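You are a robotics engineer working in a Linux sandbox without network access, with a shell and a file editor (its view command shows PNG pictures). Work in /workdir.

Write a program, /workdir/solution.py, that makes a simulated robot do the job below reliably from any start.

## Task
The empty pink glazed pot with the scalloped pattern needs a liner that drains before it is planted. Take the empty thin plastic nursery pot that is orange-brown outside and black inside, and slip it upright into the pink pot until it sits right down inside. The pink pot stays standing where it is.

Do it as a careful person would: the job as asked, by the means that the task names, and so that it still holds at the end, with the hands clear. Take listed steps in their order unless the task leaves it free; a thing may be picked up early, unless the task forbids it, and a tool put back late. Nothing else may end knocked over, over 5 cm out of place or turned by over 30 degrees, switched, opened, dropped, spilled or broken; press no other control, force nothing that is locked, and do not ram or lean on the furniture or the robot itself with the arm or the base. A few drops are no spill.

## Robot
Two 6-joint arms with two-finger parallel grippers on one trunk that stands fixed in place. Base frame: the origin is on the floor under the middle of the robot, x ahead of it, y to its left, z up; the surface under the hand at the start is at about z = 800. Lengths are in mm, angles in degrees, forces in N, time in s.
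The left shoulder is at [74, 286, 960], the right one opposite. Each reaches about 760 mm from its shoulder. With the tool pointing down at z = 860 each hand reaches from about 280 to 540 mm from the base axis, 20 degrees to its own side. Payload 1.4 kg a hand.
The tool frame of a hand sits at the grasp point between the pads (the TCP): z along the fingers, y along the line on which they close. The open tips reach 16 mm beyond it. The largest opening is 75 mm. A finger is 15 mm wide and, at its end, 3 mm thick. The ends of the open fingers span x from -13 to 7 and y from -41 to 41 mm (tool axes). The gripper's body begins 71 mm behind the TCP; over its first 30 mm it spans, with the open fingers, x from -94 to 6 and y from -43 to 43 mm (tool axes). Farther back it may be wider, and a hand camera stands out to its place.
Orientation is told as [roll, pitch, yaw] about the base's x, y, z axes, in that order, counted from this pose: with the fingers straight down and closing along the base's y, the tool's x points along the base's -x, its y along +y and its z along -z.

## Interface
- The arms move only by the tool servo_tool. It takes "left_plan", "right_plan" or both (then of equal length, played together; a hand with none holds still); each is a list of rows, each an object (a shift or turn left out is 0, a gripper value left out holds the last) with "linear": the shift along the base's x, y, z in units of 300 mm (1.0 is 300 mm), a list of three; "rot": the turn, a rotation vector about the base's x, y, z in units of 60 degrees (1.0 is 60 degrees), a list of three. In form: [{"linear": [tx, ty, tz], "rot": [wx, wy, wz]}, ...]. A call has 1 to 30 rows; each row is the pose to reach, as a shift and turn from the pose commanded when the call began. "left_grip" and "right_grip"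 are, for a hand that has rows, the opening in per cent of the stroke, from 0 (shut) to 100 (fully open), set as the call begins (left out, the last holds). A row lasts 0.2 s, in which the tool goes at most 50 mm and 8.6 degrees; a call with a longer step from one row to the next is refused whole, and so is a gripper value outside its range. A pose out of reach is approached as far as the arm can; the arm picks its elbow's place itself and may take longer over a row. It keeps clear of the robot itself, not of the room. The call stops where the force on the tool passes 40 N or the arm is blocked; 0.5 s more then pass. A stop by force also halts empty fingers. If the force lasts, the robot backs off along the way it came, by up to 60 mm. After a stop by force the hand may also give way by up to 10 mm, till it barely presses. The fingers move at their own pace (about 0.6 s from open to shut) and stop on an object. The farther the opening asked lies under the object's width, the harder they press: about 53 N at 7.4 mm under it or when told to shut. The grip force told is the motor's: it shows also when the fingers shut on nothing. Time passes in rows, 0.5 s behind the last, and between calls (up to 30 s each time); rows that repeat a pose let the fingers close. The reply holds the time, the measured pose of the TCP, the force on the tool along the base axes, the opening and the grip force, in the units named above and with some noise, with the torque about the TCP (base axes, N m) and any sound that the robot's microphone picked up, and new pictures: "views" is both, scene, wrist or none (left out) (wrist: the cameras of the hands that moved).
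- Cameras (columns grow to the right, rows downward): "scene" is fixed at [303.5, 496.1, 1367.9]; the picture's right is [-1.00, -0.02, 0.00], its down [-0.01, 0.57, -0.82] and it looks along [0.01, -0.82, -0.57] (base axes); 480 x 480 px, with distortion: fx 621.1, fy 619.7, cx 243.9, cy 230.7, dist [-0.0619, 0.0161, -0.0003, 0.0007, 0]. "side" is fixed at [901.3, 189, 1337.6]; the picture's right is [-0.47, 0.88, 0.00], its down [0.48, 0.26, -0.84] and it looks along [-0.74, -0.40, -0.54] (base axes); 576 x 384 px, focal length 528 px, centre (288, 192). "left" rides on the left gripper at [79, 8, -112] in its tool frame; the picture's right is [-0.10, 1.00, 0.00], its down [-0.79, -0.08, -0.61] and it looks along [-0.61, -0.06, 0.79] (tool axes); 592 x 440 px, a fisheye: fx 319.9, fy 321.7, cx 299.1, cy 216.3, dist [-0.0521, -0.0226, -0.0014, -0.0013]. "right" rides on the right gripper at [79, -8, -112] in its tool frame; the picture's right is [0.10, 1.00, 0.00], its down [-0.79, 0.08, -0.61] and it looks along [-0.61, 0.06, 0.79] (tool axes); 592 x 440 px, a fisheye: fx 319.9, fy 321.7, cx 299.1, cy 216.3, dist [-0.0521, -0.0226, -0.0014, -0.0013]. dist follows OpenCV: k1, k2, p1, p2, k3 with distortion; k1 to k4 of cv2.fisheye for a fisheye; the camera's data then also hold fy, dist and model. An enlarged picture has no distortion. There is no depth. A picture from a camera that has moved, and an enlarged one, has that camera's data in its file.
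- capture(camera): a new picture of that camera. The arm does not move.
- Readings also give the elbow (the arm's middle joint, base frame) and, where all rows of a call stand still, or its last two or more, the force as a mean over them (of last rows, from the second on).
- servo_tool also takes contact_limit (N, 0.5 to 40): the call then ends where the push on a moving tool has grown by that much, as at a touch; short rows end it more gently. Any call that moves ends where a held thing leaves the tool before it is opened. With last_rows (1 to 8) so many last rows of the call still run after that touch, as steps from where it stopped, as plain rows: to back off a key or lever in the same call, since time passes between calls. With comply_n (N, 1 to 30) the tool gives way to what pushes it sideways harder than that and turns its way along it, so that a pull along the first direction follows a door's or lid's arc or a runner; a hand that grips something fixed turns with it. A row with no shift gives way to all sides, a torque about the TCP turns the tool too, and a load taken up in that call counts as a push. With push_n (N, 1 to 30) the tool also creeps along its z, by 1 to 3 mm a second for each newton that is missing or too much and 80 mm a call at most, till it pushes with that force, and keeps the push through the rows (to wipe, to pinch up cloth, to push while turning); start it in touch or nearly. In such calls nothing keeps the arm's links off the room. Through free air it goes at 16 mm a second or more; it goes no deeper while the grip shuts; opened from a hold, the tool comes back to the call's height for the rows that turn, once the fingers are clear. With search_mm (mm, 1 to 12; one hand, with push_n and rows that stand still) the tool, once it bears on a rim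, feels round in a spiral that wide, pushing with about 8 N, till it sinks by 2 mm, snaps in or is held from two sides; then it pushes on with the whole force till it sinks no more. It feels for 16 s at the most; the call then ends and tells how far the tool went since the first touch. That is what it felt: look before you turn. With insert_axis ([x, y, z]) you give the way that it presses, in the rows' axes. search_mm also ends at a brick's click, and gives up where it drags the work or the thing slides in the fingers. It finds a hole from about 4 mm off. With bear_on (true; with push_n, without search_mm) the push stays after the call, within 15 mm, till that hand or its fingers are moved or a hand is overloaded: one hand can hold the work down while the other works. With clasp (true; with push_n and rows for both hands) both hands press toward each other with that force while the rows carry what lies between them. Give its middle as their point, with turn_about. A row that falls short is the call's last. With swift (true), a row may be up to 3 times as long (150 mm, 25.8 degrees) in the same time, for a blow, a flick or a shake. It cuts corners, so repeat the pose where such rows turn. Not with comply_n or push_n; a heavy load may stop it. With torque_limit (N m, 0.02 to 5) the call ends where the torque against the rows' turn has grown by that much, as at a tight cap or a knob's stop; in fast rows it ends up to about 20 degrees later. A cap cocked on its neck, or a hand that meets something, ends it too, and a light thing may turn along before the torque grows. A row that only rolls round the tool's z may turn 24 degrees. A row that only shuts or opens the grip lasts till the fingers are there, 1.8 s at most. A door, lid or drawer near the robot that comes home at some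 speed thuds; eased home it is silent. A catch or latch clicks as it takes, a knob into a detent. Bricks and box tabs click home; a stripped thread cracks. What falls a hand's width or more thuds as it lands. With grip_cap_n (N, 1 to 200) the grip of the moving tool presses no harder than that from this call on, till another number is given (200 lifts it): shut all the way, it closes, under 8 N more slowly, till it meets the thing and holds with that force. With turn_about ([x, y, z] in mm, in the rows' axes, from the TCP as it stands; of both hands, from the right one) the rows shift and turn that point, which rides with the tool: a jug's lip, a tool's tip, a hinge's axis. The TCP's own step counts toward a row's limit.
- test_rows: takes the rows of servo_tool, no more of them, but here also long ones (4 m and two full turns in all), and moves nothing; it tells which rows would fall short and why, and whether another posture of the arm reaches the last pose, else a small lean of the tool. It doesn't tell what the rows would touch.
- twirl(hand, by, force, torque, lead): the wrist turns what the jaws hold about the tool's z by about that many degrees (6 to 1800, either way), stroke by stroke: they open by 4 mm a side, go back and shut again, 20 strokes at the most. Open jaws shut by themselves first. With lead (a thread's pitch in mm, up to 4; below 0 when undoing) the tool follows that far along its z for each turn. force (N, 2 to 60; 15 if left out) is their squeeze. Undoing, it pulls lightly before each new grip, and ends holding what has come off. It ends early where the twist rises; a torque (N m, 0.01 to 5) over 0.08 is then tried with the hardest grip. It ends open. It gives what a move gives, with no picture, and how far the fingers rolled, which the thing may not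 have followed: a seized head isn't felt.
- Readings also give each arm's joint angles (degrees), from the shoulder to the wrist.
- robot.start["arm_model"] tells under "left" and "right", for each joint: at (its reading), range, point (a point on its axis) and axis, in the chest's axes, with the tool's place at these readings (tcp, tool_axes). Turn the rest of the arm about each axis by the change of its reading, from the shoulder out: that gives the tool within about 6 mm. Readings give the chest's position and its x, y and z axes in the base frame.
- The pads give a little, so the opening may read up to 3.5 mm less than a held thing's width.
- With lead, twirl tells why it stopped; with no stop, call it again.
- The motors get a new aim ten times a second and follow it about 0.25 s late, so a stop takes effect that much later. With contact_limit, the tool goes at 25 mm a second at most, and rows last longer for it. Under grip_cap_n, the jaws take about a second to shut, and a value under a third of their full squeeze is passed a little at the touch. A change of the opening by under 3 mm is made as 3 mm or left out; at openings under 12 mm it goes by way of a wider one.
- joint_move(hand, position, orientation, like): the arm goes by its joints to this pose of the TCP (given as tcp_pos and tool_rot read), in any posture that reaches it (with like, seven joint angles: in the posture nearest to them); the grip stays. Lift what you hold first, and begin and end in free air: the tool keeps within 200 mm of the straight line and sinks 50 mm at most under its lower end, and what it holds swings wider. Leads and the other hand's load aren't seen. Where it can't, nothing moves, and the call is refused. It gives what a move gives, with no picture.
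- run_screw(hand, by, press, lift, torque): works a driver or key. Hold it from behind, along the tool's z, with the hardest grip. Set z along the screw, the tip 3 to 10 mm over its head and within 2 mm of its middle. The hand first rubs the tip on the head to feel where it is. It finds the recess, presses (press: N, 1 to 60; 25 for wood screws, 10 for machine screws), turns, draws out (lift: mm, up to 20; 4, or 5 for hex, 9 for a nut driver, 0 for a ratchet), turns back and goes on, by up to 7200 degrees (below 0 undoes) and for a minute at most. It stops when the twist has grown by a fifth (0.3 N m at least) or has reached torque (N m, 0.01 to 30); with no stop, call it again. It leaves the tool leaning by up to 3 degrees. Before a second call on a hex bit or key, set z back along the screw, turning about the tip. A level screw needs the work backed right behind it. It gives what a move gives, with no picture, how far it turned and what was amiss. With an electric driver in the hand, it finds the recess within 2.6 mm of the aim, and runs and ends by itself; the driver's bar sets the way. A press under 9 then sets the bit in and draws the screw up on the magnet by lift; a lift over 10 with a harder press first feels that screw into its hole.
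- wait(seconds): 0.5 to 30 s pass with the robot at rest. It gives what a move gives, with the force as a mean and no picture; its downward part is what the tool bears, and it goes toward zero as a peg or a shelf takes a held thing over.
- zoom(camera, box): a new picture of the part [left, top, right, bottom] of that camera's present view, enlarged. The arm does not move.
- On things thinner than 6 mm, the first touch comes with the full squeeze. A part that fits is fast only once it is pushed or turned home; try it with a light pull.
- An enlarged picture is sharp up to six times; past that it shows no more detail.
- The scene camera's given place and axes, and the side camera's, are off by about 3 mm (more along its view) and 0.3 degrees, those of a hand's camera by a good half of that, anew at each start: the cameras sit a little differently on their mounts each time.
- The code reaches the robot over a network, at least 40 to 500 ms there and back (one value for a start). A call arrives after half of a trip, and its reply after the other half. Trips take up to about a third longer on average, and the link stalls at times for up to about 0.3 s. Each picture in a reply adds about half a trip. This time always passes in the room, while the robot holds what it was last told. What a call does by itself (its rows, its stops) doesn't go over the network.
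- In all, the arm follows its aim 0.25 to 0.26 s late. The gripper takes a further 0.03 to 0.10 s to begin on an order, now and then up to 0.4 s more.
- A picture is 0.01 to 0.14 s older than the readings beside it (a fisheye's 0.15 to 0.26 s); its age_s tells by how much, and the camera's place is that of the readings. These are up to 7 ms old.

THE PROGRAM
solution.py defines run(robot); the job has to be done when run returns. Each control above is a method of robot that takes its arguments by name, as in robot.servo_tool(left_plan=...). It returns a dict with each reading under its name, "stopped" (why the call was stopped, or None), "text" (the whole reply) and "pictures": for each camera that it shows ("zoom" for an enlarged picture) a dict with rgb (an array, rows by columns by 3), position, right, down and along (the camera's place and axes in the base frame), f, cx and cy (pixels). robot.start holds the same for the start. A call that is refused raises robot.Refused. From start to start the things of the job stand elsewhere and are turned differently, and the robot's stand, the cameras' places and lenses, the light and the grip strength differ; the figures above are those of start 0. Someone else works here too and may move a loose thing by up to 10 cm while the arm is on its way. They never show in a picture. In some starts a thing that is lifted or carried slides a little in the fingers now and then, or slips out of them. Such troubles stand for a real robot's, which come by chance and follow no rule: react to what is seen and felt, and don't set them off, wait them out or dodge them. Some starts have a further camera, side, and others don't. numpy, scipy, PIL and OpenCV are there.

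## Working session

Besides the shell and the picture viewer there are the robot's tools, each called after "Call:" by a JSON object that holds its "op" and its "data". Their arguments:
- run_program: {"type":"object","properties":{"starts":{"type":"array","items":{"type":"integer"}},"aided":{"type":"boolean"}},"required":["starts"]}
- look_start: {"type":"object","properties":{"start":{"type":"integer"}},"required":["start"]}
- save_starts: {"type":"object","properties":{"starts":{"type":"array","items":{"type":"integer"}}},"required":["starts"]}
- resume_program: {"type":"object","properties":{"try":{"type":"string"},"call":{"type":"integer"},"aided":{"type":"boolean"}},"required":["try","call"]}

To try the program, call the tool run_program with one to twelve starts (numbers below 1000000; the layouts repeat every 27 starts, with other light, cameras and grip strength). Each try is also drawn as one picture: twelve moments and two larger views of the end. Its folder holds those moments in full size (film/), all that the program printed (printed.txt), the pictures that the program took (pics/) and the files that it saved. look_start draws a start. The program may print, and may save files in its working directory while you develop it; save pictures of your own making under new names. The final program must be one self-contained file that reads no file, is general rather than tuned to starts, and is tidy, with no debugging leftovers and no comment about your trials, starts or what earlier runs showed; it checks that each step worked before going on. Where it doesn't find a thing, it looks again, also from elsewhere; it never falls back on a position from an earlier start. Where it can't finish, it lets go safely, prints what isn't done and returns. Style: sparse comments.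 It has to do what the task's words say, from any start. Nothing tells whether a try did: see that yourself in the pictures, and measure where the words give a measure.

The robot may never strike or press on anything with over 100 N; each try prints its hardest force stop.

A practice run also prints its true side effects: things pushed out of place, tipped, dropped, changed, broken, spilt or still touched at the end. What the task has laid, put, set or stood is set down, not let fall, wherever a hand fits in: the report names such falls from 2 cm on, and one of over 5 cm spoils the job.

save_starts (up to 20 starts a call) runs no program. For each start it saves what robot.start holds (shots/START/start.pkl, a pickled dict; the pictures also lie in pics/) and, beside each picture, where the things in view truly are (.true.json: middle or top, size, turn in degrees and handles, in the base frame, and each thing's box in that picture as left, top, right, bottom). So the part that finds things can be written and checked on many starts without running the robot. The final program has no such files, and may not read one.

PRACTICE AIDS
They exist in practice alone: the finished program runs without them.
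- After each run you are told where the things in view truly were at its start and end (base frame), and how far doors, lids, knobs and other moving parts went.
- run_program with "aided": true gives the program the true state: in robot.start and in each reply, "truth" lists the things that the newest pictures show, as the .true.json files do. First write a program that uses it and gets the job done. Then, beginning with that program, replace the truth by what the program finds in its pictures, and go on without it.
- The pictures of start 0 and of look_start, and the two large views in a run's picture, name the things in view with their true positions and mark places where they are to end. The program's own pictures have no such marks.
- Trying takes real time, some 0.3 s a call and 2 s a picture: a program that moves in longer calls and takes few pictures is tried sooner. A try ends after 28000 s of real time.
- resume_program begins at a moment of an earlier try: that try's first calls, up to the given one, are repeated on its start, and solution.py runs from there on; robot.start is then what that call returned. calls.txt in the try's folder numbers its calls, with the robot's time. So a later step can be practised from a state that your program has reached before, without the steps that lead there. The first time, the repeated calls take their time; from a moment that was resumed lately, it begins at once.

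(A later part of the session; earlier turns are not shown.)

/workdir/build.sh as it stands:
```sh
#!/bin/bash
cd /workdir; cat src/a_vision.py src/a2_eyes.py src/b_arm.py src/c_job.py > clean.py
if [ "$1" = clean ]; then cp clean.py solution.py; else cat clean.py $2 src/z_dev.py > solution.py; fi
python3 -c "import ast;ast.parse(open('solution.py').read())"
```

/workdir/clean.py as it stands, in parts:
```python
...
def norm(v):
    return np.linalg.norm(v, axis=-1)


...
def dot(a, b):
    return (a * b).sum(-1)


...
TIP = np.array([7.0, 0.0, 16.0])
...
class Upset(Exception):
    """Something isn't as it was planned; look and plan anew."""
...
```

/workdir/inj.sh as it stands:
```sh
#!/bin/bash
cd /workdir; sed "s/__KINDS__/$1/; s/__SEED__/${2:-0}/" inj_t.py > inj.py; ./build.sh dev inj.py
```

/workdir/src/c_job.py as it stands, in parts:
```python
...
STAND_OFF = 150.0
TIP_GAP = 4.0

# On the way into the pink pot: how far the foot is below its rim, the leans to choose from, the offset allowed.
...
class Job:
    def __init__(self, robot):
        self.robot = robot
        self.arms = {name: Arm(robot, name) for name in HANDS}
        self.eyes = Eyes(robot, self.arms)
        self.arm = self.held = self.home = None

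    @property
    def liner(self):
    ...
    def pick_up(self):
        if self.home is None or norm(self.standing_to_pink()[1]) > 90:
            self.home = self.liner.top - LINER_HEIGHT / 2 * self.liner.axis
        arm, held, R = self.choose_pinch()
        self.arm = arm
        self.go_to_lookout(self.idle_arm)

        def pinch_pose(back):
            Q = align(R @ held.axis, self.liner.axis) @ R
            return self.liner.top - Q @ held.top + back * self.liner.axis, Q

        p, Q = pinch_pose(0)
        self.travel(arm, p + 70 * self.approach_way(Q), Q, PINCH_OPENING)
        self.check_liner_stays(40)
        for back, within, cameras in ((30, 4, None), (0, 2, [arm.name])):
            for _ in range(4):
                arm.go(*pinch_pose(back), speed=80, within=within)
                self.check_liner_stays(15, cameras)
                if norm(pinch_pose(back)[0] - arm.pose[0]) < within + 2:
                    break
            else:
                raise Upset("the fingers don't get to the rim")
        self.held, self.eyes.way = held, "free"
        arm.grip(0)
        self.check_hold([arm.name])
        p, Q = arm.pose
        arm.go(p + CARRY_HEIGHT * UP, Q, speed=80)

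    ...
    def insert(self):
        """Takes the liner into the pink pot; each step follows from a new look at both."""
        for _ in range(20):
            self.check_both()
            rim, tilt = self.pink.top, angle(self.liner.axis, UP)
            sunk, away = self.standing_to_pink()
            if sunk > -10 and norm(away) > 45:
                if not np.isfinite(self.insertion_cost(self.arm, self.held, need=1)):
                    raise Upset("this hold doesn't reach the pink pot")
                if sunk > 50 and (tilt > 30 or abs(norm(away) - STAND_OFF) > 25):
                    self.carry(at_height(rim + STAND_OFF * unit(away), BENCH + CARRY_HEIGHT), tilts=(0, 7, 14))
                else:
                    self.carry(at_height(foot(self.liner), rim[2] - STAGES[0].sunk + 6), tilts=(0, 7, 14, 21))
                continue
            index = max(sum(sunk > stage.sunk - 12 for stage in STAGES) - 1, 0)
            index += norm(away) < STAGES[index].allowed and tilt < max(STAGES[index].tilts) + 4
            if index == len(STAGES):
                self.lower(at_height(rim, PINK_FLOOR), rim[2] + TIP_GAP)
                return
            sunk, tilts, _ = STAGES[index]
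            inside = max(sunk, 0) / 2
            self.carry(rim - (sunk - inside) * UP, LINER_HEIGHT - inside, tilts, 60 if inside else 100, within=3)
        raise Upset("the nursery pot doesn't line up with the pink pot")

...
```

```bash
cd /workdir && python3 summ.py 009; grep -h -A0 "survey\|find_pots<do\|do<run" runs/009_*/dev.txt | grep -v "^  0.0" | cut -c1-175; ./inj.sh '["topple"]'
```

```text
start110 drop 0 drop 0 4 ['l 30', 'l 30'] dep 18..22 ax 1 w 0.0 e 4.9 rel [885.0] F 10 
start111 drop 1 drop 3 9 ['l 30', 'l 30'] dep 16..18 ax 3 w 0.0 e 2.4 rel [880.0] F 7 
start112 drop 0 drop 5 9 ['l 30', 'l 30'] dep 13..20 ax 17 w 0.0 e 3.1 rel [878.0] F 9 
start113 drop 2 drop 11 13 ['l 30'] dep 16..17 ax 0 w 0.0 e 2.7 rel [1003.0] F 7 
start114 drop 1 drop 3 9 ['l 40', 'l 30'] dep 18..20 ax 9 w 0.0 e 2.9 rel [879.0] F 10 {'["left hand out of reach, approached as far as the arm can: row 4 (row 4: the arm would meet the robot\'s body; short by 10.0 mm and 0.0 degrees)"]'}
start115 drop 3 drop 6 9 ['l 30', 'l 30'] dep 18..18 ax 2 w 0.0 e 4.8 rel [882.0] F 8 {"['heard: thud']"}
start116 drop 2 drop 3 13 ['l 30', 'l 30'] dep 6..20 ax 38 w 0.0 e 5.2 rel [870.0] F 12 {"['heard: thud']"}
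start117 drop 1 drop 2 9 ['l 35', 'r 50'] dep 14..20 ax 18 w 0.0 e 5.4 rel [875.0] F 15 
--
 32.4 do<run free seen {'pink': 'scrilesi', 'liner': 'scrilesi'} L [ 373.7 -130.9  859.8] t0 P [430.1  54.5] | true [368.0, -133.0, 859.0] t0 [424.0, 52.0] e [-0.3 -0.4  0.8] 
--
 38.8 find_pots<do stands seen {'pink': 'scrisile', 'liner': 'scrisile'} L [ 374.3 -129.9  859.7] t0 P [434.   55.2] | true [368.0, -133.0, 859.0] t0 [424.0, 52.0] e [-3.7 -0.
--
 96.5 do<run free seen {'pink': 'scrilesi', 'liner': 'scrilesi'} L [430.5  53.9 867.9] t0 P [430.5  53. ] | true [424.0, 53.0, 867.0] t0 [424.0, 52.0] e [ 0.  -0.1  0.9] lk p:
--
--
 38.8 do<run free seen {'pink': 'scrisi', 'liner': 'scrilesi'} L [427.5  17.5 860. ] t0 P [402.5 151.2] | true [422.0, 14.0, 859.0] t0 [396.0, 148.0] e [-1.   0.3  1. ] lk p:1
--
 44.9 find_pots<do stands seen {'pink': 'scrisile', 'liner': 'scrisi'} L [426.9  17.8 859.7] t0 P [402.2 151.7] | true [422.0, 14.0, 859.0] t0 [396.0, 148.0] e [-1.3  0.1  0.7
--
101.3 do<run free seen {'pink': 'scrilesi', 'liner': 'scrilesi'} L [403.1 151.9 868.4] t0 P [401.9 151.2] | true [397.0, 149.0, 867.0] t0 [396.0, 148.0] e [ 0.2 -0.3  1.4] lk 
--
--
 32.8 do<run free seen {'pink': 'scrilesi', 'liner': 'scrilesi'} L [454.3  10.4 860. ] t0 P [513.5 189.8] | true [454.0, 10.0, 859.0] t0 [513.0, 189.0] e [-0.2 -0.4  1. ] lk p
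--
 38.3 find_pots<do stands seen {'pink': 'scrisile', 'liner': 'scrisile'} L [455.   11.4 859.9] t0 P [516.7 191.6] | true [454.0, 10.0, 859.0] t0 [513.0, 189.0] e [-2.7 -1.2  0
--
 92.5 do<run free seen {'pink': 'scrilesi', 'liner': 'sclesi'} L [513.6 189.9 868.2] t0 P [513.5 188.9] | true [513.0, 190.0, 867.0] t0 [513.0, 189.0] e [0.1 0.  1.2] lk p:0.1
--
--
 38.0 do<run free seen {'pink': 'scrisi'} L [ 362.2   12.9 1002.5] t0 P [444.4 142.6] | true [443.0, 146.0, 867.0] t0 [446.0, 144.0] e [ -79.2 -131.6  135.5] lk p:0.2,0.8,0.3 
--
 42.9 find_pots<do free seen {'pink': 'scrisile', 'liner': 'scsile'} L [441.2 143.8 867.2] t1 P [444.1 142.7] | true [443.0, 146.0, 867.0] t0 [446.0, 144.0] e [ 0.1 -1.   0.2]
--
--
 51.3 do<run free seen {'pink': 'scrilesi'} L [500.6  40.6 882.1] t1 P [519.4 189.4] | true [356.0, -78.0, 843.0] t85 [520.0, 187.0] e [145.2 116.2  39.1] lk p:1.0,1.0,0.1,1.0
--
 58.8 find_pots<do lies seen {'pink': 'scrisile', 'liner': 'scrisile'} L [356.6 -78.7 844. ] t85 P [519.5 188.5] | true [356.0, -78.0, 843.0] t85 [520.0, 187.0] e [ 1.1 -2.3  
--
147.6 do<run free seen {'pink': 'scrilesi', 'liner': 'scle'} L [519.4 189.5 867.5] t0 P [519.9 188.5] | true [519.0, 188.0, 867.0] t0 [520.0, 187.0] e [0.5 0.  0.5] lk p:0.2,0
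--
--
 30.1 do<run free seen {'pink': 'scrisi', 'liner': 'scrilesi'} L [395.3 -85.  859.6] t0 P [474.  117.4] | true [397.0, -81.0, 859.0] t0 [477.0, 125.0] e [1.3 3.6 0.6] lk p:0.3
--
 36.7 find_pots<do stands seen {'pink': 'scrisile', 'liner': 'scrisile'} L [397.2 -81.8 859.4] t0 P [476.1 119.5] | true [397.0, -81.0, 859.0] t0 [477.0, 125.0] e [1.  4.7 0.4
--
 90.2 do<run free seen {'pink': 'scrilesi', 'liner': 'sclesi'} L [476.  119.6 866.3] t0 P [476.4 119.3] | true [477.0, 125.0, 867.0] t0 [477.0, 125.0] e [-0.4  0.3 -0.7] lk p:
--
--
 38.5 do<run free seen {'pink': 'scrilesi', 'liner': 'scrilesi'} L [473.1  95.4 859.8] t0 P [454.  204.9] | true [479.0, 102.0, 860.0] t0 [460.0, 212.0] e [ 0.1  0.4 -0.2] lk 
--
 43.7 find_pots<do stands seen {'pink': 'scrisile', 'liner': 'scrisi'} L [474.   92.3 859.4] t0 P [455.6 202.6] | true [479.0, 102.0, 860.0] t0 [460.0, 212.0] e [-0.7 -0.3 -0.
--
 93.5 do<run free seen {'pink': 'scrilesi', 'liner': 'sclesi'} L [452.7 197.7 868. ] t0 P [453.3 201.6] | true [460.0, 208.0, 867.0] t0 [460.0, 212.0] e [-0.6  0.1  1. ] lk p:
--
--
 42.3 do<run free seen {'pink': 'scrilesi'} L [448.9   4.8 884.7] t1 P [526.5 137. ] | true [374.0, 68.0, 846.0] t82 [529.0, 139.0] e [ 77.4 -61.2  38.7] lk p:1.0,1.0,0.2,1.0 
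--
 49.5 find_pots<do lies seen {'pink': 'scrisile', 'liner': 'rile'} L [371.2  66.1 848.4] t81 P [527.8 136.6] | true [374.0, 68.0, 846.0] t82 [529.0, 139.0] e [-1.6  0.5  2.4] 
--
129.5 do<run free seen {'pink': 'scrilesi', 'liner': 'scrilesi'} L [525.1 131.  867.7] t0 P [526.5 133.9] | true [527.0, 136.0, 867.0] t0 [529.0, 139.0] e [0.6 0.1 0.7] lk p:0
```

View /workdir/runs/009_start117/film.png

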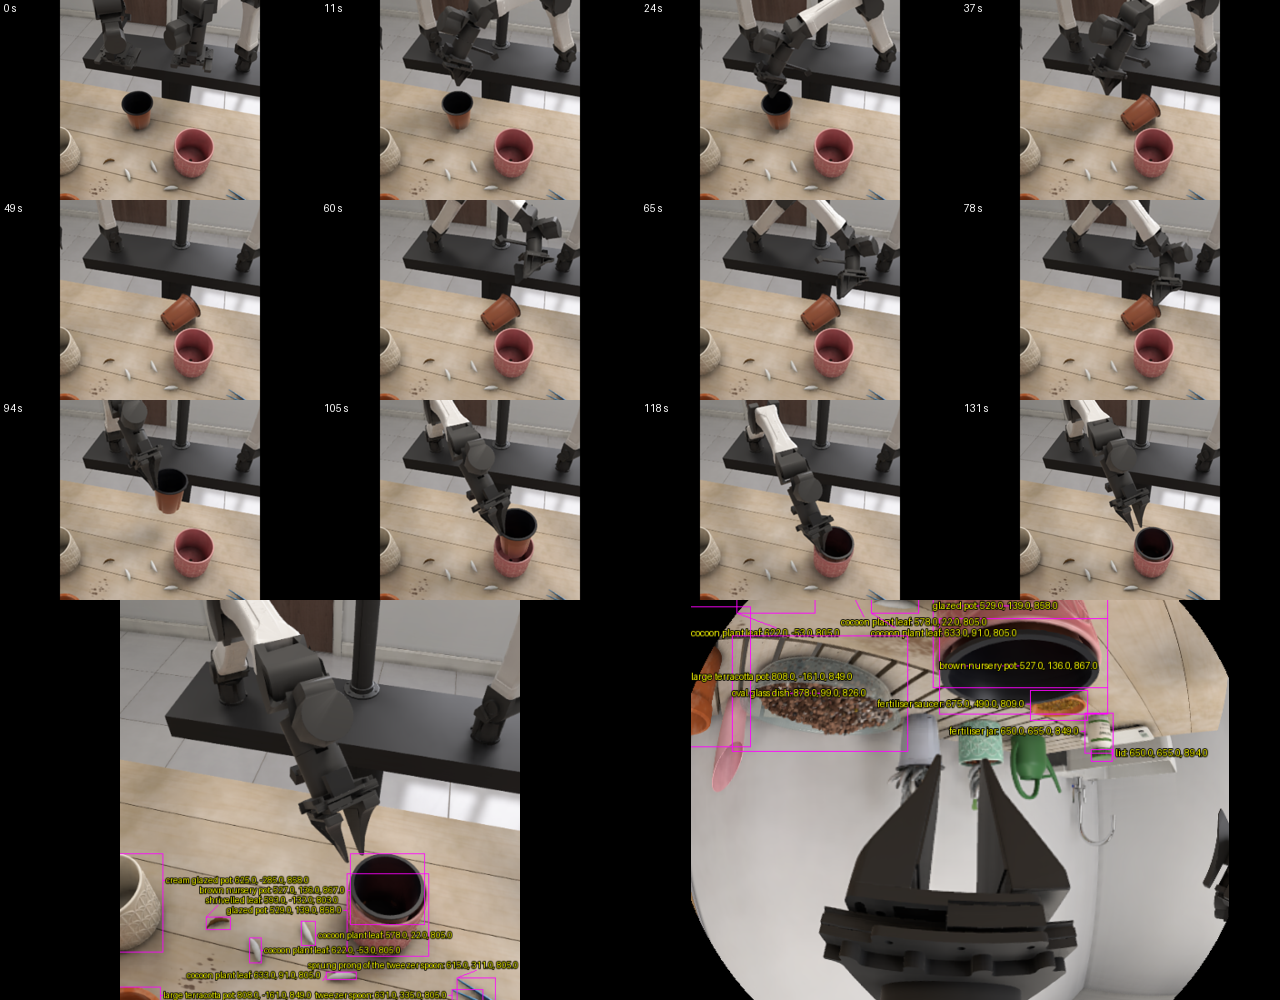

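```bash
cd /workdir && cat > hh.py <<'E'
import sys,re
for s in sys.argv[1:]:
    print(s); w=''
    for l in open(f'runs/{s}/dev.txt'):
        if ' w ' in l and '#' in l: w=' '.join(l.split(' w ')[1].split()[:2]); 
        if '| true' in l: t=l.split()[0]+' '+l.split('| true ')[1].split(' [')[0].replace('.0','')
        if l.startswith(('PINCH','INJ')): print('  ',l.strip())
        if 'held depth' in l: print('  ',t,' '.join(l.split(' E ')[0].split()[2:]),'w',w)
E
python3 hh.py 009_start116 009_start112 008_start101 009_start117
```

```text
009_start116
   INJ drop 2
   PINCH left lean 30 side 1.0 [-36.3  30.2  -4.4  -3.3]
   21.1 [457, -67, 860] t1 20.0 axis [-29.2 -4.4 -49.1] w 6.5 56.7
   22.9 [471, -50, 869] t19 11.6 axis [-25.5 -23.8 -45.4] w 6.1 57.6
   26.6 [475, 64, 883] t1 11.5 axis [-25.4 -24.1 -45.4] w 6.1 57.6
   29.7 [476, 69, 997] t1 11.8 axis [-25.5 -24.2 -45.3] w 6.1 56.8
   INJ drop 3 13
   PINCH left lean 30 side -1.0 [-35.3  29.8   6.1   0.2]
   60.7 [478, 101, 860] t1 16.3 axis [-28.8 4.4 -49.3] w 8.0 57.2
   62.5 [476, 103, 881] t2 16.8 axis [-28.8 4.4 -49.4] w 8.0 57.2
   64.7 [468, 49, 869] t21 6.8 axis [-24.6 24.6 -45.5] w 6.3 56.5
   67.4 [454, 58, 888] t4 6.3 axis [-23.7 27.8 -44.2] w 5.9 56.9
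   70.7 [453, 54, 995] t1 6.6 axis [-23.6 28.4 -43.8] w 5.9 57.0
   75.8 [461, 213, 993] t2 6.4 axis [-23.5 29.3 -43.2] w 5.9 56.9
   79.9 [459, 211, 947] t1 6.0 axis [-23.3 30.1 -42.8] w 5.9 57.0
   83.7 [460, 211, 901] t1 6.1 axis [-23.1 31. -42.3] w 5.9 57.0
   87.5 [460, 210, 870] t1 6.1 axis [-22.9 31.9 -41.7] w 5.9 56.4
009_start112
   INJ drop 0
   PINCH left lean 30 side 1.0 [-34.9  29.7  -7.2   1.5]
   20.6 [446, -61, 861] t2 20.3 axis [-28.7 -3.7 -49.4] w 7.6 55.3
   22.2 [444, -60, 885] t2 20.1 axis [-28.6 -3.7 -49.5] w 7.6 55.3
   INJ drop 5 9
   PINCH left lean 30 side 1.0 [-27.8  29.8  -7.    1. ]
   56.8 [455, 11, 860] t1 17.5 axis [-29.2 -4.4 -49.1] w 6.5 55.3
   58.7 [454, 12, 881] t1 17.6 axis [-29.1 -4.6 -49.2] w 6.5 55.2
   61.1 [462, 45, 883] t1 17.3 axis [-29.2 -4.5 -49.1] w 6.5 54.8
   64.5 [472, 61, 992] t16 14.8 axis [-27.2 -20.1 -46.3] w 6.5 54.9
   69.9 [511, 183, 1001] t1 14.0 axis [-27.4 -19.8 -46.3] w 6.2 54.4
   74.1 [514, 190, 996] t0 14.0 axis [-27.4 -19.7 -46.3] w 6.2 54.9
   77.3 [513, 190, 949] t1 14.1 axis [-27.3 -19.7 -46.4] w 6.2 55.0
   81.4 [512, 188, 902] t1 13.2 axis [-27.6 -19.2 -46.4] w 6.2 55.2
   86.3 [513, 190, 878] t0 14.6 axis [-27.4 -19.3 -46.5] w 6.2 55.1
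008_start101
   INJ noside pink 0
   INJ shift pink [ 95.2 -10.3   0. ]
   PINCH left lean 35 side 1.0 [-40.6  35.   -5.6  -1.5]
   17.7 [394, -75, 860] t1 16.2 axis [-33. -4.5 -46.6] w 6.6 54.3
   19.5 [404, -62, 867] t14 14.5 axis [-30.5 -19.5 -44.4] w 6.3 53.9
   23.2 [466, 81, 884] t2 14.8 axis [-30.5 -19.6 -44.3] w 6.3 53.7
   26.2 [464, 81, 1003] t0 14.8 axis [-30.5 -19.3 -44.5] w 6.3 53.7
   30.9 [513, 221, 996] t2 15.0 axis [-30.7 -19.4 -44.3] w 6.3 53.4
   34.6 [510, 217, 946] t1 14.8 axis [-30.6 -19.4 -44.4] w 6.3 54.4
   39.2 [510, 217, 901] t1 15.0 axis [-30.6 -19.4 -44.4] w 6.3 53.8
   42.5 [510, 217, 879] t1 14.9 axis [-30.8 -19.4 -44.3] w 6.3 53.7
009_start117
   INJ drop 1
   PINCH left lean 35 side -1.0 [-55.1  34.7   7.9  -1.6]
   23.6 [414, -76, 860] t1 20.2 axis [-33.1 4.5 -46.5] w 8.4 58.6
   26.0 [412, -74, 880] t2 19.8 axis [-33.1 4.4 -46.6] w 8.4 58.7
   30.4 [452, 6, 884] t1 20.1 axis [-33.2 4.4 -46.5] w 8.4 58.8
   INJ drop 2 9
   PINCH right lean 50 side -1.0 [ 72.4  38.  -49.1 -53.4]
   77.5 [374, 69, 846] t81 17.2 axis [-45.5 5.7 -34.3] w 7.4 58.8
   81.0 [373, 66, 867] t82 16.0 axis [-44.2 5.7 -36. ] w 7.4 58.5
   88.3 [415, 35, 884] t2 17.9 axis [-45. 7.1 -34.8] w 7.4 58.5
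   92.9 [414, 35, 995] t1 17.4 axis [-45.2 6.9 -34.6] w 7.4 58.6
   99.5 [527, 134, 1000] t8 14.2 axis [-44.9 7.1 -34.9] w 7.4 59.1
   106.4 [526, 137, 951] t5 16.4 axis [-45.5 7. -34.2] w 7.4 59.4
   111.9 [531, 136, 903] t1 14.7 axis [-44.1 6.3 -36. ] w 7.4 59.5
   121.8 [528, 140, 875] t1 14.7 axis [-44. 6.6 -36.1] w 7.4 58.6
```

```bash
cd /workdir && cat > errs.py <<'E'
import sys,glob,numpy as np
rows=[]
for pat in sys.argv[2:]:
  for d in sorted(glob.glob(f'runs/{pat}_*')):
    k=-1
    for l in open(d+'/dev.txt'):
        if ' seen ' in l: k+=1
        if ' e [' in l and "'pink'" in l and "'liner'" in l:
            e=np.array(l.split(' e [')[1].split(']')[0].split(),float); rows.append(e)
            if np.linalg.norm(e)>float(sys.argv[1]): print(d[5:],k,l.split(' L ')[0].replace('check_','').replace("'",""),l.split('| true')[1].strip())
rows=np.array(rows);print(len(rows),rows.mean(0).round(2),rows.std(0).round(2))
E
python3 errs.py 3.6 007 008 009 | cut -c1-210
```

```text
007_start9009 0   0.0 do<run stands seen {pink: scsirile, liner: scsiri} [411.0, -48.0, 859.0] t0 [518.0, 160.0] e [-3.  -2.5  0.6]
008_start101 0   0.0 find_pots<do stands seen {pink: scri, liner: scri} [393.0, -76.0, 859.0] t0 [511.0, 217.0] e [-5.8  2.6  0.4] lk p:1.0,1.0 l:0.9,0.5
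008_start101 1   8.8 liner_stays<pick_up stands seen {pink: scri, liner: scrile} [393.0, -76.0, 859.0] t0 [511.0, 217.0] e [-5.7  1.9  0.3] lk p:1.0,0.6,0.0 l:0.9,0.9,0.7
008_start101 2  12.5 liner_stays<pick_up stands seen {pink: scri, liner: scrile} [393.0, -76.0, 859.0] t0 [511.0, 217.0] e [-5.4  1.7  0.4] lk p:1.0,0.3,0.0 l:0.8,0.9,0.8
008_start101 5  19.5 hold<_c free seen {pink: scri, liner: scrile} [404.0, -62.0, 867.0] t14 [511.0, 217.0] e [-4.5  1.5  0.2] lk p:1.0,0.0,0.0 l:0.8,0.9,0.8
008_start105 6  32.8 liner_stays<pick_up stands seen {pink: ri, liner: ri} [457.0, -150.0, 859.0] t0 [415.0, 15.0] e [-3.6 -4.3  0.4] lk p:0.8 l:0.9
009_start110 7  38.8 find_pots<do stands seen {pink: scrisile, liner: scrisile} [368.0, -133.0, 859.0] t0 [424.0, 52.0] e [-3.7 -0.1  0.7] lk p:1.0,0.4,1.0,1.0 l:0.9,0.9,0.8,0.8
009_start110 11  62.7 hold<_c free seen {pink: le, liner: le} [368.0, -132.0, 861.0] t2 [424.0, 52.0] e [4.9 0.2 0.3] lk p:0.1 l:0.8
009_start115 6  30.1 do<run free seen {pink: scrisi, liner: scrilesi} [397.0, -81.0, 859.0] t0 [477.0, 125.0] e [1.3 3.6 0.6] lk p:0.3,0.3,0.0,0.6 l:0.6,0.9,0.5,0.7
009_start115 7  36.7 find_pots<do stands seen {pink: scrisile, liner: scrisile} [397.0, -81.0, 859.0] t0 [477.0, 125.0] e [1.  4.7 0.4] lk p:1.0,0.3,1.0,0.9 l:0.8,0.9,0.7,0.8
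009_start116 0   0.0 find_pots<do stands seen {pink: scsile, liner: scsirile} [454.0, -67.0, 859.0] t0 [460.0, 212.0] e [-2.  -3.   0.8] lk p:1.0,0.9,0.5,0.5 l:0.8,0.5,0.8,0.6
009_start116 17  70.7 hold<_c free seen {pink: scrisi, liner: sclesi} [453.0, 54.0, 995.0] t1 [460.0, 212.0] e [-2.4 -3.7  2.7] lk p:1.0,0.8,0.0,0.9 l:0.8,-0.0,0.8,0.8
009_start117 11  72.7 liner_stays<pick_up lies seen {pink: ri, liner: ri} [374.0, 68.0, 846.0] t82 [529.0, 139.0] e [-3.3 -0.   4.3] lk p:0.9 l:0.8
009_start117 13  77.5 hold<_c free seen {pink: scrilesi, liner: rile} [374.0, 69.0, 846.0] t81 [529.0, 139.0] e [-1.2 -0.9  4.2] lk p:1.0,0.9,1.0,1.0 l:0.9,0.9,0.7,0.9
371 [-0.43  0.08  0.34] [1.17 0.96 0.64]
```

```bash
cd /workdir && python3 - <<'E'
s=open('src/c_job.py').read()
s=s.replace('''                    raise Upset("this hold doesn't reach the pink pot")
''','''                    raise Upset("this hold doesn't reach the pink pot")
                if sunk > 50 and tilt < 45 and self.picks < 3 and dot(self.held.top - TIP, self.held.axis) < LEAST_HOLD:
                    raise Upset("the nursery pot has slid to the fingertips")
''')
s=s.replace("TIP_GAP = 4.0\n","TIP_GAP = 3.5\nLEAST_HOLD = 8.5\n")
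s=s.replace("        self.arm = self.held = self.home = None\n","        self.arm = self.held = self.home = None\n        self.picks = 0\n")
s=s.replace('''        self.held, self.eyes.way = held, "free"
''','''        self.held, self.eyes.way = held, "free"
        self.picks += 1
''')
open('src/c_job.py','w').write(s)
E
./inj.sh '["topple"]'
```

```text
(no output)
```

Call:
{"op": "run_program", "data": {"starts": [120,121,122,123,124,125,126,127], "aided": true}}

```text
start 120: the program ran to its end; ended at 102 s after 127 calls; force stops 0; side effects: none; picture: runs/010_start120/film.png
truly, at the start (base frame, mm): brown nursery pot middle [418.0, -117.0, 859.0], turned 56.0 degrees; pink pot top [413.0, 93.0, 808.0], turned -81.0 degrees; glazed pot middle [413.0, 93.0, 858.0], turned -81.0 degrees; tool drawer middle [516.0, 50.0, 705.0], slid to 0.0 (shut 0.0, open 320.0); shrivelled leaf middle [643.0, -182.0, 803.0], turned -55.0 degrees; cocoon plant leaf middle [628.0, -28.0, 805.0], turned 40.0 degrees; cocoon plant leaf middle [672.0, -103.0, 805.0], turned -140.0 degrees; cream glazed pot middle [675.0, -335.0, 858.0], turned -90.0 degrees
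truly, at the end (base frame, mm): brown nursery pot middle [412.0, 92.0, 867.0], turned 102.0 degrees; glazed pot middle [413.0, 93.0, 858.0], turned -81.0 degrees; tool drawer middle [516.0, 50.0, 705.0], slid to 0.0 (shut 0.0, open 320.0); sprung prong of the tweezer spoon middle [665.0, 261.0, 805.0], turned to -0.0 degrees (shut 0.0, open 15.0); cocoon plant leaf middle [628.0, -28.0, 805.0], turned 40.0 degrees; cocoon plant leaf middle [683.0, 41.0, 805.0], turned -70.0 degrees; cloth drawer middle [517.0, -483.0, 705.0], slid to 0.0 (shut 0.0, open 320.0); tweezer spoon middle [681.0, 285.0, 805.0], turned 70.0 degrees; cream glazed pot middle [675.0, -335.0, 858.0], turned -90.0 degrees; pebble cup middle [675.0, -495.0, 838.0], turned -90.0 degrees; cocoon plant leaf middle [672.0, -103.0, 805.0], turned -140.0 degrees
truly, parts that move: tool drawer slides from 0 (shut) to 320 (open) mm: 0 at the start, 0 to 0 on the way, 0 at the end; cloth drawer slides from 0 (shut) to 320 (open) mm: 0 at the start, 0 to 0 on the way, 0 at the end; sprung prong of the tweezer spoon turns from 0 (shut) to 15 (open) degrees: -0 at the start, -0 to -0 on the way, -0 at the end; label drawer slides from 0 (shut) to 320 (open) mm: 0 at the start, 0 to 0 on the way, 0 at the end
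Starting afresh: the nursery pot has slid to the fingertips
Done: the nursery pot sits in the pink pot.

start 121: the program ran to its end; ended at 78 s after 69 calls; force stops 0; side effects: none; picture: runs/010_start121/film.png
truly, at the start (base frame, mm): brown nursery pot middle [412.0, -48.0, 859.0], turned 133.0 degrees; glazed pot middle [474.0, 120.0, 858.0], turned 18.0 degrees; tool drawer middle [516.0, 100.0, 705.0], slid to 0.0 (shut 0.0, open 320.0); cocoon plant leaf middle [628.0, 22.0, 805.0], turned 40.0 degrees; shrivelled leaf middle [643.0, -132.0, 803.0], turned -55.0 degrees; cocoon plant leaf middle [672.0, -53.0, 805.0], turned -140.0 degrees; cocoon plant leaf middle [683.0, 91.0, 805.0], turned -70.0 degrees; cream glazed pot middle [675.0, -285.0, 858.0], turned -90.0 degrees
truly, at the end (base frame, mm): brown nursery pot middle [475.0, 122.0, 867.0], turned 158.0 degrees; glazed pot middle [474.0, 120.0, 858.0], turned 18.0 degrees; cocoon plant leaf middle [628.0, 22.0, 805.0], turned 40.0 degrees; tool drawer middle [516.0, 100.0, 705.0], slid to 0.0 (shut 0.0, open 320.0); cocoon plant leaf middle [683.0, 91.0, 805.0], turned -70.0 degrees; cocoon plant leaf middle [672.0, -53.0, 805.0], turned -140.0 degrees; shrivelled leaf middle [643.0, -132.0, 803.0], turned -55.0 degrees; cloth drawer middle [517.0, -433.0, 705.0], slid to 0.0 (shut 0.0, open 320.0); sprung prong of the tweezer spoon middle [665.0, 311.0, 805.0], turned to -0.0 degrees (shut 0.0, open 15.0); pebble cup middle [675.0, -445.0, 838.0], turned -90.0 degrees; cream glazed pot middle [675.0, -285.0, 858.0], turned -90.0 degrees; tweezer spoon middle [681.0, 335.0, 805.0], turned 70.0 degrees
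truly, parts that move: tool drawer slides from 0 (shut) to 320 (open) mm: 0 at the start, 0 to 0 on the way, 0 at the end; cloth drawer slides from 0 (shut) to 320 (open) mm: 0 at the start, 0 to 0 on the way, 0 at the end; sprung prong of the tweezer spoon turns from 0 (shut) to 15 (open) degrees: -0 at the start, -0 to -0 on the way, -0 at the end
Done: the nursery pot sits in the pink pot.

start 122: the program ran to its end; ended at 74 s after 71 calls; force stops 0; side effects: none; picture: runs/010_start122/film.png
truly, at the start (base frame, mm): brown nursery pot middle [454.0, -15.0, 859.0], turned -37.0 degrees; pink pot top [460.0, 179.0, 808.0], turned -156.0 degrees; glazed pot middle [460.0, 179.0, 858.0], turned -156.0 degrees; tool drawer middle [466.0, 100.0, 705.0], slid to 0.0 (shut 0.0, open 320.0); shrivelled leaf middle [593.0, -132.0, 803.0], turned -55.0 degrees; cocoon plant leaf middle [578.0, 22.0, 805.0], turned 40.0 degrees; cocoon plant leaf middle [622.0, -53.0, 805.0], turned -140.0 degrees; cream glazed pot middle [625.0, -285.0, 858.0], turned -90.0 degrees; cocoon plant leaf middle [633.0, 91.0, 805.0], turned -70.0 degrees; sprung prong of the tweezer spoon middle [615.0, 311.0, 805.0], turned to -0.0 degrees (shut 0.0, open 15.0); tweezer spoon middle [631.0, 335.0, 805.0], turned 70.0 degrees
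truly, at the end (base frame, mm): brown nursery pot middle [457.0, 179.0, 867.0], turned 12.0 degrees; pink pot top [460.0, 179.0, 808.0], turned -156.0 degrees; glazed pot middle [460.0, 179.0, 858.0], turned -156.0 degrees; cocoon plant leaf middle [578.0, 22.0, 805.0], turned 40.0 degrees; cocoon plant leaf middle [633.0, 91.0, 805.0], turned -70.0 degrees; tool drawer middle [466.0, 100.0, 705.0], slid to 0.0 (shut 0.0, open 320.0); cocoon plant leaf middle [622.0, -53.0, 805.0], turned -140.0 degrees; sprung prong of the tweezer spoon middle [615.0, 311.0, 805.0], turned to -0.0 degrees (shut 0.0, open 15.0); pebble cup middle [625.0, -445.0, 838.0], turned -90.0 degrees; cloth drawer middle [467.0, -433.0, 705.0], slid to 0.0 (shut 0.0, open 320.0); cream glazed pot middle [625.0, -285.0, 858.0], turned -90.0 degrees; shrivelled leaf middle [593.0, -132.0, 803.0], turned -55.0 degrees; tweezer spoon middle [631.0, 335.0, 805.0], turned 70.0 degrees; pot saucer middle [625.0, -660.0, 810.0], turned -90.0 degrees
truly, parts that move: tool drawer slides from 0 (shut) to 320 (open) mm: 0 at the start, 0 to 0 on the way, 0 at the end; sprung prong of the tweezer spoon turns from 0 (shut) to 15 (open) degrees: -0 at the start, -0 to -0 on the way, -0 at the end; cloth drawer slides from 0 (shut) to 320 (open) mm: 0 at the start, 0 to 0 on the way, 0 at the end
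Done: the nursery pot sits in the pink pot.

start 123: the program ran to its end; ended at 188 s after 165 calls; force stops 0; side effects: none; picture: runs/010_start123/film.png
truly, at the start (base frame, mm): brown nursery pot middle [439.0, -81.0, 859.0], turned -51.0 degrees; glazed pot middle [473.0, 141.0, 858.0], turned 67.0 degrees; tool drawer middle [466.0, 50.0, 705.0], slid to 0.0 (shut 0.0, open 320.0); shrivelled leaf middle [593.0, -182.0, 803.0], turned -55.0 degrees; cocoon plant leaf middle [578.0, -28.0, 805.0], turned 40.0 degrees; cocoon plant leaf middle [622.0, -103.0, 805.0], turned -140.0 degrees; sprung prong of the tweezer spoon middle [615.0, 261.0, 805.0], turned to -0.0 degrees (shut 0.0, open 15.0); cocoon plant leaf middle [633.0, 41.0, 805.0], turned -70.0 degrees; cream glazed pot middle [625.0, -335.0, 858.0], turned -90.0 degrees; tweezer spoon middle [631.0, 285.0, 805.0], turned 70.0 degrees
truly, at the end (base frame, mm): brown nursery pot middle [472.0, 139.0, 867.0], turned -31.0 degrees; glazed pot middle [473.0, 141.0, 858.0], turned 66.0 degrees; cocoon plant leaf middle [578.0, -28.0, 805.0], turned 40.0 degrees; cocoon plant leaf middle [633.0, 41.0, 805.0], turned -70.0 degrees; tool drawer middle [466.0, 50.0, 705.0], slid to 0.0 (shut 0.0, open 320.0); sprung prong of the tweezer spoon middle [615.0, 261.0, 805.0], turned to -0.0 degrees (shut 0.0, open 15.0); cream glazed pot middle [625.0, -335.0, 858.0], turned -90.0 degrees; cloth drawer middle [467.0, -483.0, 705.0], slid to 0.0 (shut 0.0, open 320.0); cocoon plant leaf middle [622.0, -103.0, 805.0], turned -140.0 degrees; tweezer spoon middle [631.0, 285.0, 805.0], turned 70.0 degrees; pebble cup middle [625.0, -495.0, 838.0], turned -90.0 degrees;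 shrivelled leaf middle [593.0, -182.0, 803.0], turned -55.0 degrees
truly, parts that move: tool drawer slides from 0 (shut) to 320 (open) mm: 0 at the start, 0 to 0 on the way, 0 at the end; sprung prong of the tweezer spoon turns from 0 (shut) to 15 (open) degrees: -0 at the start, -0 to -0 on the way, -0 at the end; cloth drawer slides from 0 (shut) to 320 (open) mm: 0 at the start, 0 to 0 on the way, 0 at the end; label drawer slides from 0 (shut) to 320 (open) mm: 0 at the start, 0 to 0 on the way, 0 at the end; kitchen scale tare button slides from 0 (shut) to 2 (open) mm: -0 at the start, -0 to -0 on the way, -0 at the end
Starting afresh: the nursery pot has slid to the fingertips
Starting afresh: the left arm was stopped: stopped in row 5 (left hand): the held thing left the tool; the commanded pose is now the measured one
Done: the nursery pot sits in the pink pot.

start 124: the program ran to its end; ended at 84 s after 74 calls; force stops 0; side effects: none; picture: runs/010_start124/film.png
truly, at the start (base frame, mm): brown nursery pot middle [410.0, -119.0, 859.0], turned -167.0 degrees; pink pot top [345.0, 146.0, 808.0], turned -121.0 degrees; glazed pot middle [345.0, 146.0, 858.0], turned -121.0 degrees; tool drawer middle [416.0, 100.0, 705.0], slid to 0.0 (shut 0.0, open 320.0); cocoon plant leaf middle [528.0, 22.0, 805.0], turned 40.0 degrees; cloth drawer middle [417.0, -433.0, 705.0], slid to 0.0 (shut 0.0, open 320.0); pebble cup middle [575.0, -445.0, 838.0], turned -90.0 degrees; cocoon plant leaf middle [583.0, 91.0, 805.0], turned -70.0 degrees; cocoon plant leaf middle [572.0, -53.0, 805.0], turned -140.0 degrees; shrivelled leaf middle [543.0, -132.0, 803.0], turned -55.0 degrees; cream glazed pot middle [575.0, -285.0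, 858.0], turned -90.0 degrees; pot saucer middle [575.0, -660.0, 810.0], turned -90.0 degrees; sprung prong of the tweezer spoon middle [565.0, 311.0, 805.0], turned to -0.0 degrees (shut 0.0, open 15.0)
truly, at the end (base frame, mm): brown nursery pot middle [344.0, 144.0, 867.0], turned -174.0 degrees; glazed pot middle [345.0, 146.0, 858.0], turned -121.0 degrees; pebble cup middle [575.0, -445.0, 838.0], turned -90.0 degrees; cocoon plant leaf middle [528.0, 22.0, 805.0], turned 40.0 degrees; tool drawer middle [416.0, 100.0, 705.0], slid to 0.0 (shut 0.0, open 320.0); cloth drawer middle [417.0, -433.0, 705.0], slid to 0.0 (shut 0.0, open 320.0); cream glazed pot middle [575.0, -285.0, 858.0], turned -90.0 degrees; cocoon plant leaf middle [583.0, 91.0, 805.0], turned -70.0 degrees; cocoon plant leaf middle [572.0, -53.0, 805.0], turned -140.0 degrees; sprung prong of the tweezer spoon middle [565.0, 311.0, 805.0], turned to -0.0 degrees (shut 0.0, open 15.0); pot saucer middle [575.0, -660.0, 810.0], turned -90.0 degrees; shrivelled leaf middle [543.0, -132.0, 803.0], turned -55.0 degrees; moisture meter middle [675.0, -618.0, 813.0], turned -90.0 degrees; tweezer spoon middle [581.0, 335.0, 805.0], turned 70.0 degrees
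truly, parts that move: tool drawer slides from 0 (shut) to 320 (open) mm: 0 at the start, 0 to 0 on the way, 0 at the end; cloth drawer slides from 0 (shut) to 320 (open) mm: 0 at the start, 0 to 0 on the way, 0 at the end; sprung prong of the tweezer spoon turns from 0 (shut) to 15 (open) degrees: -0 at the start, -0 to -0 on the way, -0 at the end
Done: the nursery pot sits in the pink pot.

start 125: the program ran to its end; ended at 59 s after 68 calls; force stops 0; side effects: none; picture: runs/010_start125/film.png
truly, at the start (base frame, mm): brown nursery pot middle [358.0, -166.0, 859.0], turned -112.0 degrees; pink pot top [405.0, -5.0, 808.0], turned -11.0 degrees; glazed pot middle [405.0, -5.0, 858.0], turned -11.0 degrees; tool drawer middle [416.0, 50.0, 705.0], slid to 0.0 (shut 0.0, open 320.0); shrivelled leaf middle [543.0, -182.0, 803.0], turned -55.0 degrees; cocoon plant leaf middle [528.0, -28.0, 805.0], turned 40.0 degrees; cream glazed pot middle [575.0, -335.0, 858.0], turned -90.0 degrees; cocoon plant leaf middle [583.0, 41.0, 805.0], turned -70.0 degrees; cocoon plant leaf middle [572.0, -103.0, 805.0], turned -140.0 degrees; sprung prong of the tweezer spoon middle [565.0, 261.0, 805.0], turned to -0.0 degrees (shut 0.0, open 15.0); pebble cup middle [575.0, -495.0, 838.0], turned -90.0 degrees; cloth drawer middle [417.0, -483.0, 705.0], slid to 0.0 (shut 0.0, open 320.0); tweezer spoon middle [581.0, 285.0, 805.0], turned 70.0 degrees
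truly, at the end (base frame, mm): brown nursery pot middle [404.0, -6.0, 867.0], turned -84.0 degrees; glazed pot middle [405.0, -5.0, 858.0], turned -11.0 degrees; cocoon plant leaf middle [528.0, -28.0, 805.0], turned 40.0 degrees; cocoon plant leaf middle [572.0, -103.0, 805.0], turned -140.0 degrees; shrivelled leaf middle [543.0, -182.0, 803.0], turned -55.0 degrees; cocoon plant leaf middle [583.0, 41.0, 805.0], turned -70.0 degrees; tool drawer middle [416.0, 50.0, 705.0], slid to 0.0 (shut 0.0, open 320.0); lid middle [600.0, 605.0, 894.0], turned -90.0 degrees; cream glazed pot middle [575.0, -335.0, 858.0], turned -90.0 degrees; tweezer spoon middle [581.0, 285.0, 805.0], turned 70.0 degrees; sprung prong of the tweezer spoon middle [565.0, 261.0, 805.0], turned to -0.0 degrees (shut 0.0, open 15.0); fertiliser jar middle [600.0, 605.0, 849.0], turned -90.0 degrees; fertiliser saucer middle [625.0, 440.0, 809.0], turned -90.0 degrees; large terracotta pot middle [758.0, -211.0, 849.0], turned -90.0 degrees
truly, parts that move: tool drawer slides from 0 (shut) to 320 (open) mm: 0 at the start, 0 to 0 on the way, 0 at the end; sprung prong of the tweezer spoon turns from 0 (shut) to 15 (open) degrees: -0 at the start, -0 to -0 on the way, -0 at the end; cloth drawer slides from 0 (shut) to 320 (open) mm: 0 at the start, 0 to 0 on the way, 0 at the end; label drawer slides from 0 (shut) to 320 (open) mm: 0 at the start, 0 to 0 on the way, 0 at the end; kitchen scale tare button slides from 0 (shut) to 2 (open) mm: -0 at the start, -0 to -0 on the way, -0 at the end
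Done: the nursery pot sits in the pink pot.

start 126: the program ran to its end; ended at 106 s after 101 calls; force stops 0; side effects: none; picture: runs/010_start126/film.png
truly, at the start (base frame, mm): brown nursery pot middle [411.0, -48.0, 859.0], turned 120.0 degrees; glazed pot middle [518.0, 160.0, 858.0], turned -110.0 degrees; tool drawer middle [466.0, 100.0, 705.0], slid to 0.0 (shut 0.0, open 320.0); cloth drawer middle [467.0, -433.0, 705.0], slid to 0.0 (shut 0.0, open 320.0); cocoon plant leaf middle [578.0, 23.0, 805.0], turned 40.0 degrees; cocoon plant leaf middle [633.0, 91.0, 805.0], turned -70.0 degrees; pebble cup middle [625.0, -445.0, 838.0], turned -90.0 degrees; sprung prong of the tweezer spoon middle [615.0, 311.0, 805.0], turned to -0.0 degrees (shut 0.0, open 15.0); cream glazed pot middle [625.0, -285.0, 858.0], turned -90.0 degrees; cocoon plant leaf middle [622.0, -53.0, 805.0], turned -140.0 degrees; tweezer spoon middle [631.0, 335.0, 805.0], turned 70.0 degrees
truly, at the end (base frame, mm): brown nursery pot middle [519.0, 162.0, 867.0], turned 167.0 degrees; glazed pot middle [518.0, 160.0, 858.0], turned -110.0 degrees; sprung prong of the tweezer spoon middle [615.0, 311.0, 805.0], turned to -0.0 degrees (shut 0.0, open 15.0); cocoon plant leaf middle [633.0, 91.0, 805.0], turned -70.0 degrees; tweezer spoon middle [631.0, 335.0, 805.0], turned 70.0 degrees; cocoon plant leaf middle [578.0, 23.0, 805.0], turned 40.0 degrees; tool drawer middle [466.0, 100.0, 705.0], slid to 0.0 (shut 0.0, open 320.0); box of nitrile gloves middle [395.0, -535.0, 719.0], turned -90.0 degrees; pebble cup middle [625.0, -445.0, 838.0], turned -90.0 degrees; cloth drawer middle [467.0, -433.0, 705.0], slid to 0.0 (shut 0.0, open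 320.0); cocoon plant leaf middle [622.0, -53.0, 805.0], turned -140.0 degrees; cream glazed pot middle [625.0, -285.0, 858.0], turned -90.0 degrees; fertiliser saucer middle [675.0, 490.0, 809.0], turned -90.0 degrees; dial middle [370.0, -60.0, 734.0], turned to 0.0 degrees (shut 0.0, open 355.0); shrivelled leaf middle [593.0, -132.0, 803.0], turned -55.0 degrees; oval glass dish middle [878.0, 99.0, 826.0], turned -109.0 degrees
truly, parts that move: tool drawer slides from 0 (shut) to 320 (open) mm: 0 at the start, 0 to 0 on the way, 0 at the end; cloth drawer slides from 0 (shut) to 320 (open) mm: 0 at the start, 0 to 0 on the way, 0 at the end; sprung prong of the tweezer spoon turns from 0 (shut) to 15 (open) degrees: -0 at the start, -0 to -0 on the way, -0 at the end; label drawer slides from 0 (shut) to 320 (open) mm: 0 at the start, 0 to 0 on the way, 0 at the end; dial turns from 0 (shut) to 355 (open) degrees: 0 at the start, 0 to 0 on the way, 0 at the end
Starting afresh: the nursery pot isn't in the fingers
Done: the nursery pot sits in the pink pot.

start 127: the program ran to its end; ended at 68 s after 71 calls; force stops 0; side effects: none; picture: runs/010_start127/film.png
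truly, at the start (base frame, mm): brown nursery pot middle [472.0, 22.0, 859.0], turned 148.0 degrees; pink pot top [439.0, 242.0, 808.0], turned 28.0 degrees; glazed pot middle [439.0, 242.0, 858.0], turned 28.0 degrees; tool drawer middle [516.0, 150.0, 705.0], slid to 0.0 (shut 0.0, open 320.0); cloth drawer middle [517.0, -383.0, 705.0], slid to 0.0 (shut 0.0, open 320.0); cocoon plant leaf middle [628.0, 72.0, 805.0], turned 40.0 degrees; sprung prong of the tweezer spoon middle [665.0, 361.0, 805.0], turned to -0.0 degrees (shut 0.0, open 15.0); cocoon plant leaf middle [683.0, 141.0, 805.0], turned -70.0 degrees; pebble cup middle [675.0, -395.0, 838.0], turned -90.0 degrees; tweezer spoon middle [681.0, 385.0, 805.0], turned 70.0 degrees
truly, at the end (base frame, mm): brown nursery pot middle [439.0, 242.0, 867.0], turned 175.0 degrees; pink pot top [439.0, 242.0, 808.0], turned 28.0 degrees; glazed pot middle [439.0, 242.0, 858.0], turned 28.0 degrees; cocoon plant leaf middle [628.0, 72.0, 805.0], turned 40.0 degrees; tool drawer middle [516.0, 150.0, 705.0], slid to 0.0 (shut 0.0, open 320.0); cocoon plant leaf middle [683.0, 141.0, 805.0], turned -70.0 degrees; sprung prong of the tweezer spoon middle [665.0, 361.0, 805.0], turned to -0.0 degrees (shut 0.0, open 15.0); cloth drawer middle [517.0, -383.0, 705.0], slid to 0.0 (shut 0.0, open 320.0); pebble cup middle [675.0, -395.0, 838.0], turned -90.0 degrees; cocoon plant leaf middle [672.0, -3.0, 805.0], turned -140.0 degrees; tweezer spoon middle [681.0, 385.0, 805.0], turned 70.0 degrees; shrivelled leaf middle [643.0, -82.0, 803.0], turned -55.0 degrees; cream glazed pot middle [675.0, -235.0, 858.0], turned -90.0 degrees
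truly, parts that move: tool drawer slides from 0 (shut) to 320 (open) mm: 0 at the start, 0 to 0 on the way, 0 at the end; cloth drawer slides from 0 (shut) to 320 (open) mm: 0 at the start, 0 to 0 on the way, 0 at the end; sprung prong of the tweezer spoon turns from 0 (shut) to 15 (open) degrees: -0 at the start, -0 to -0 on the way, -0 at the end
Done: the nursery pot sits in the pink pot.
```

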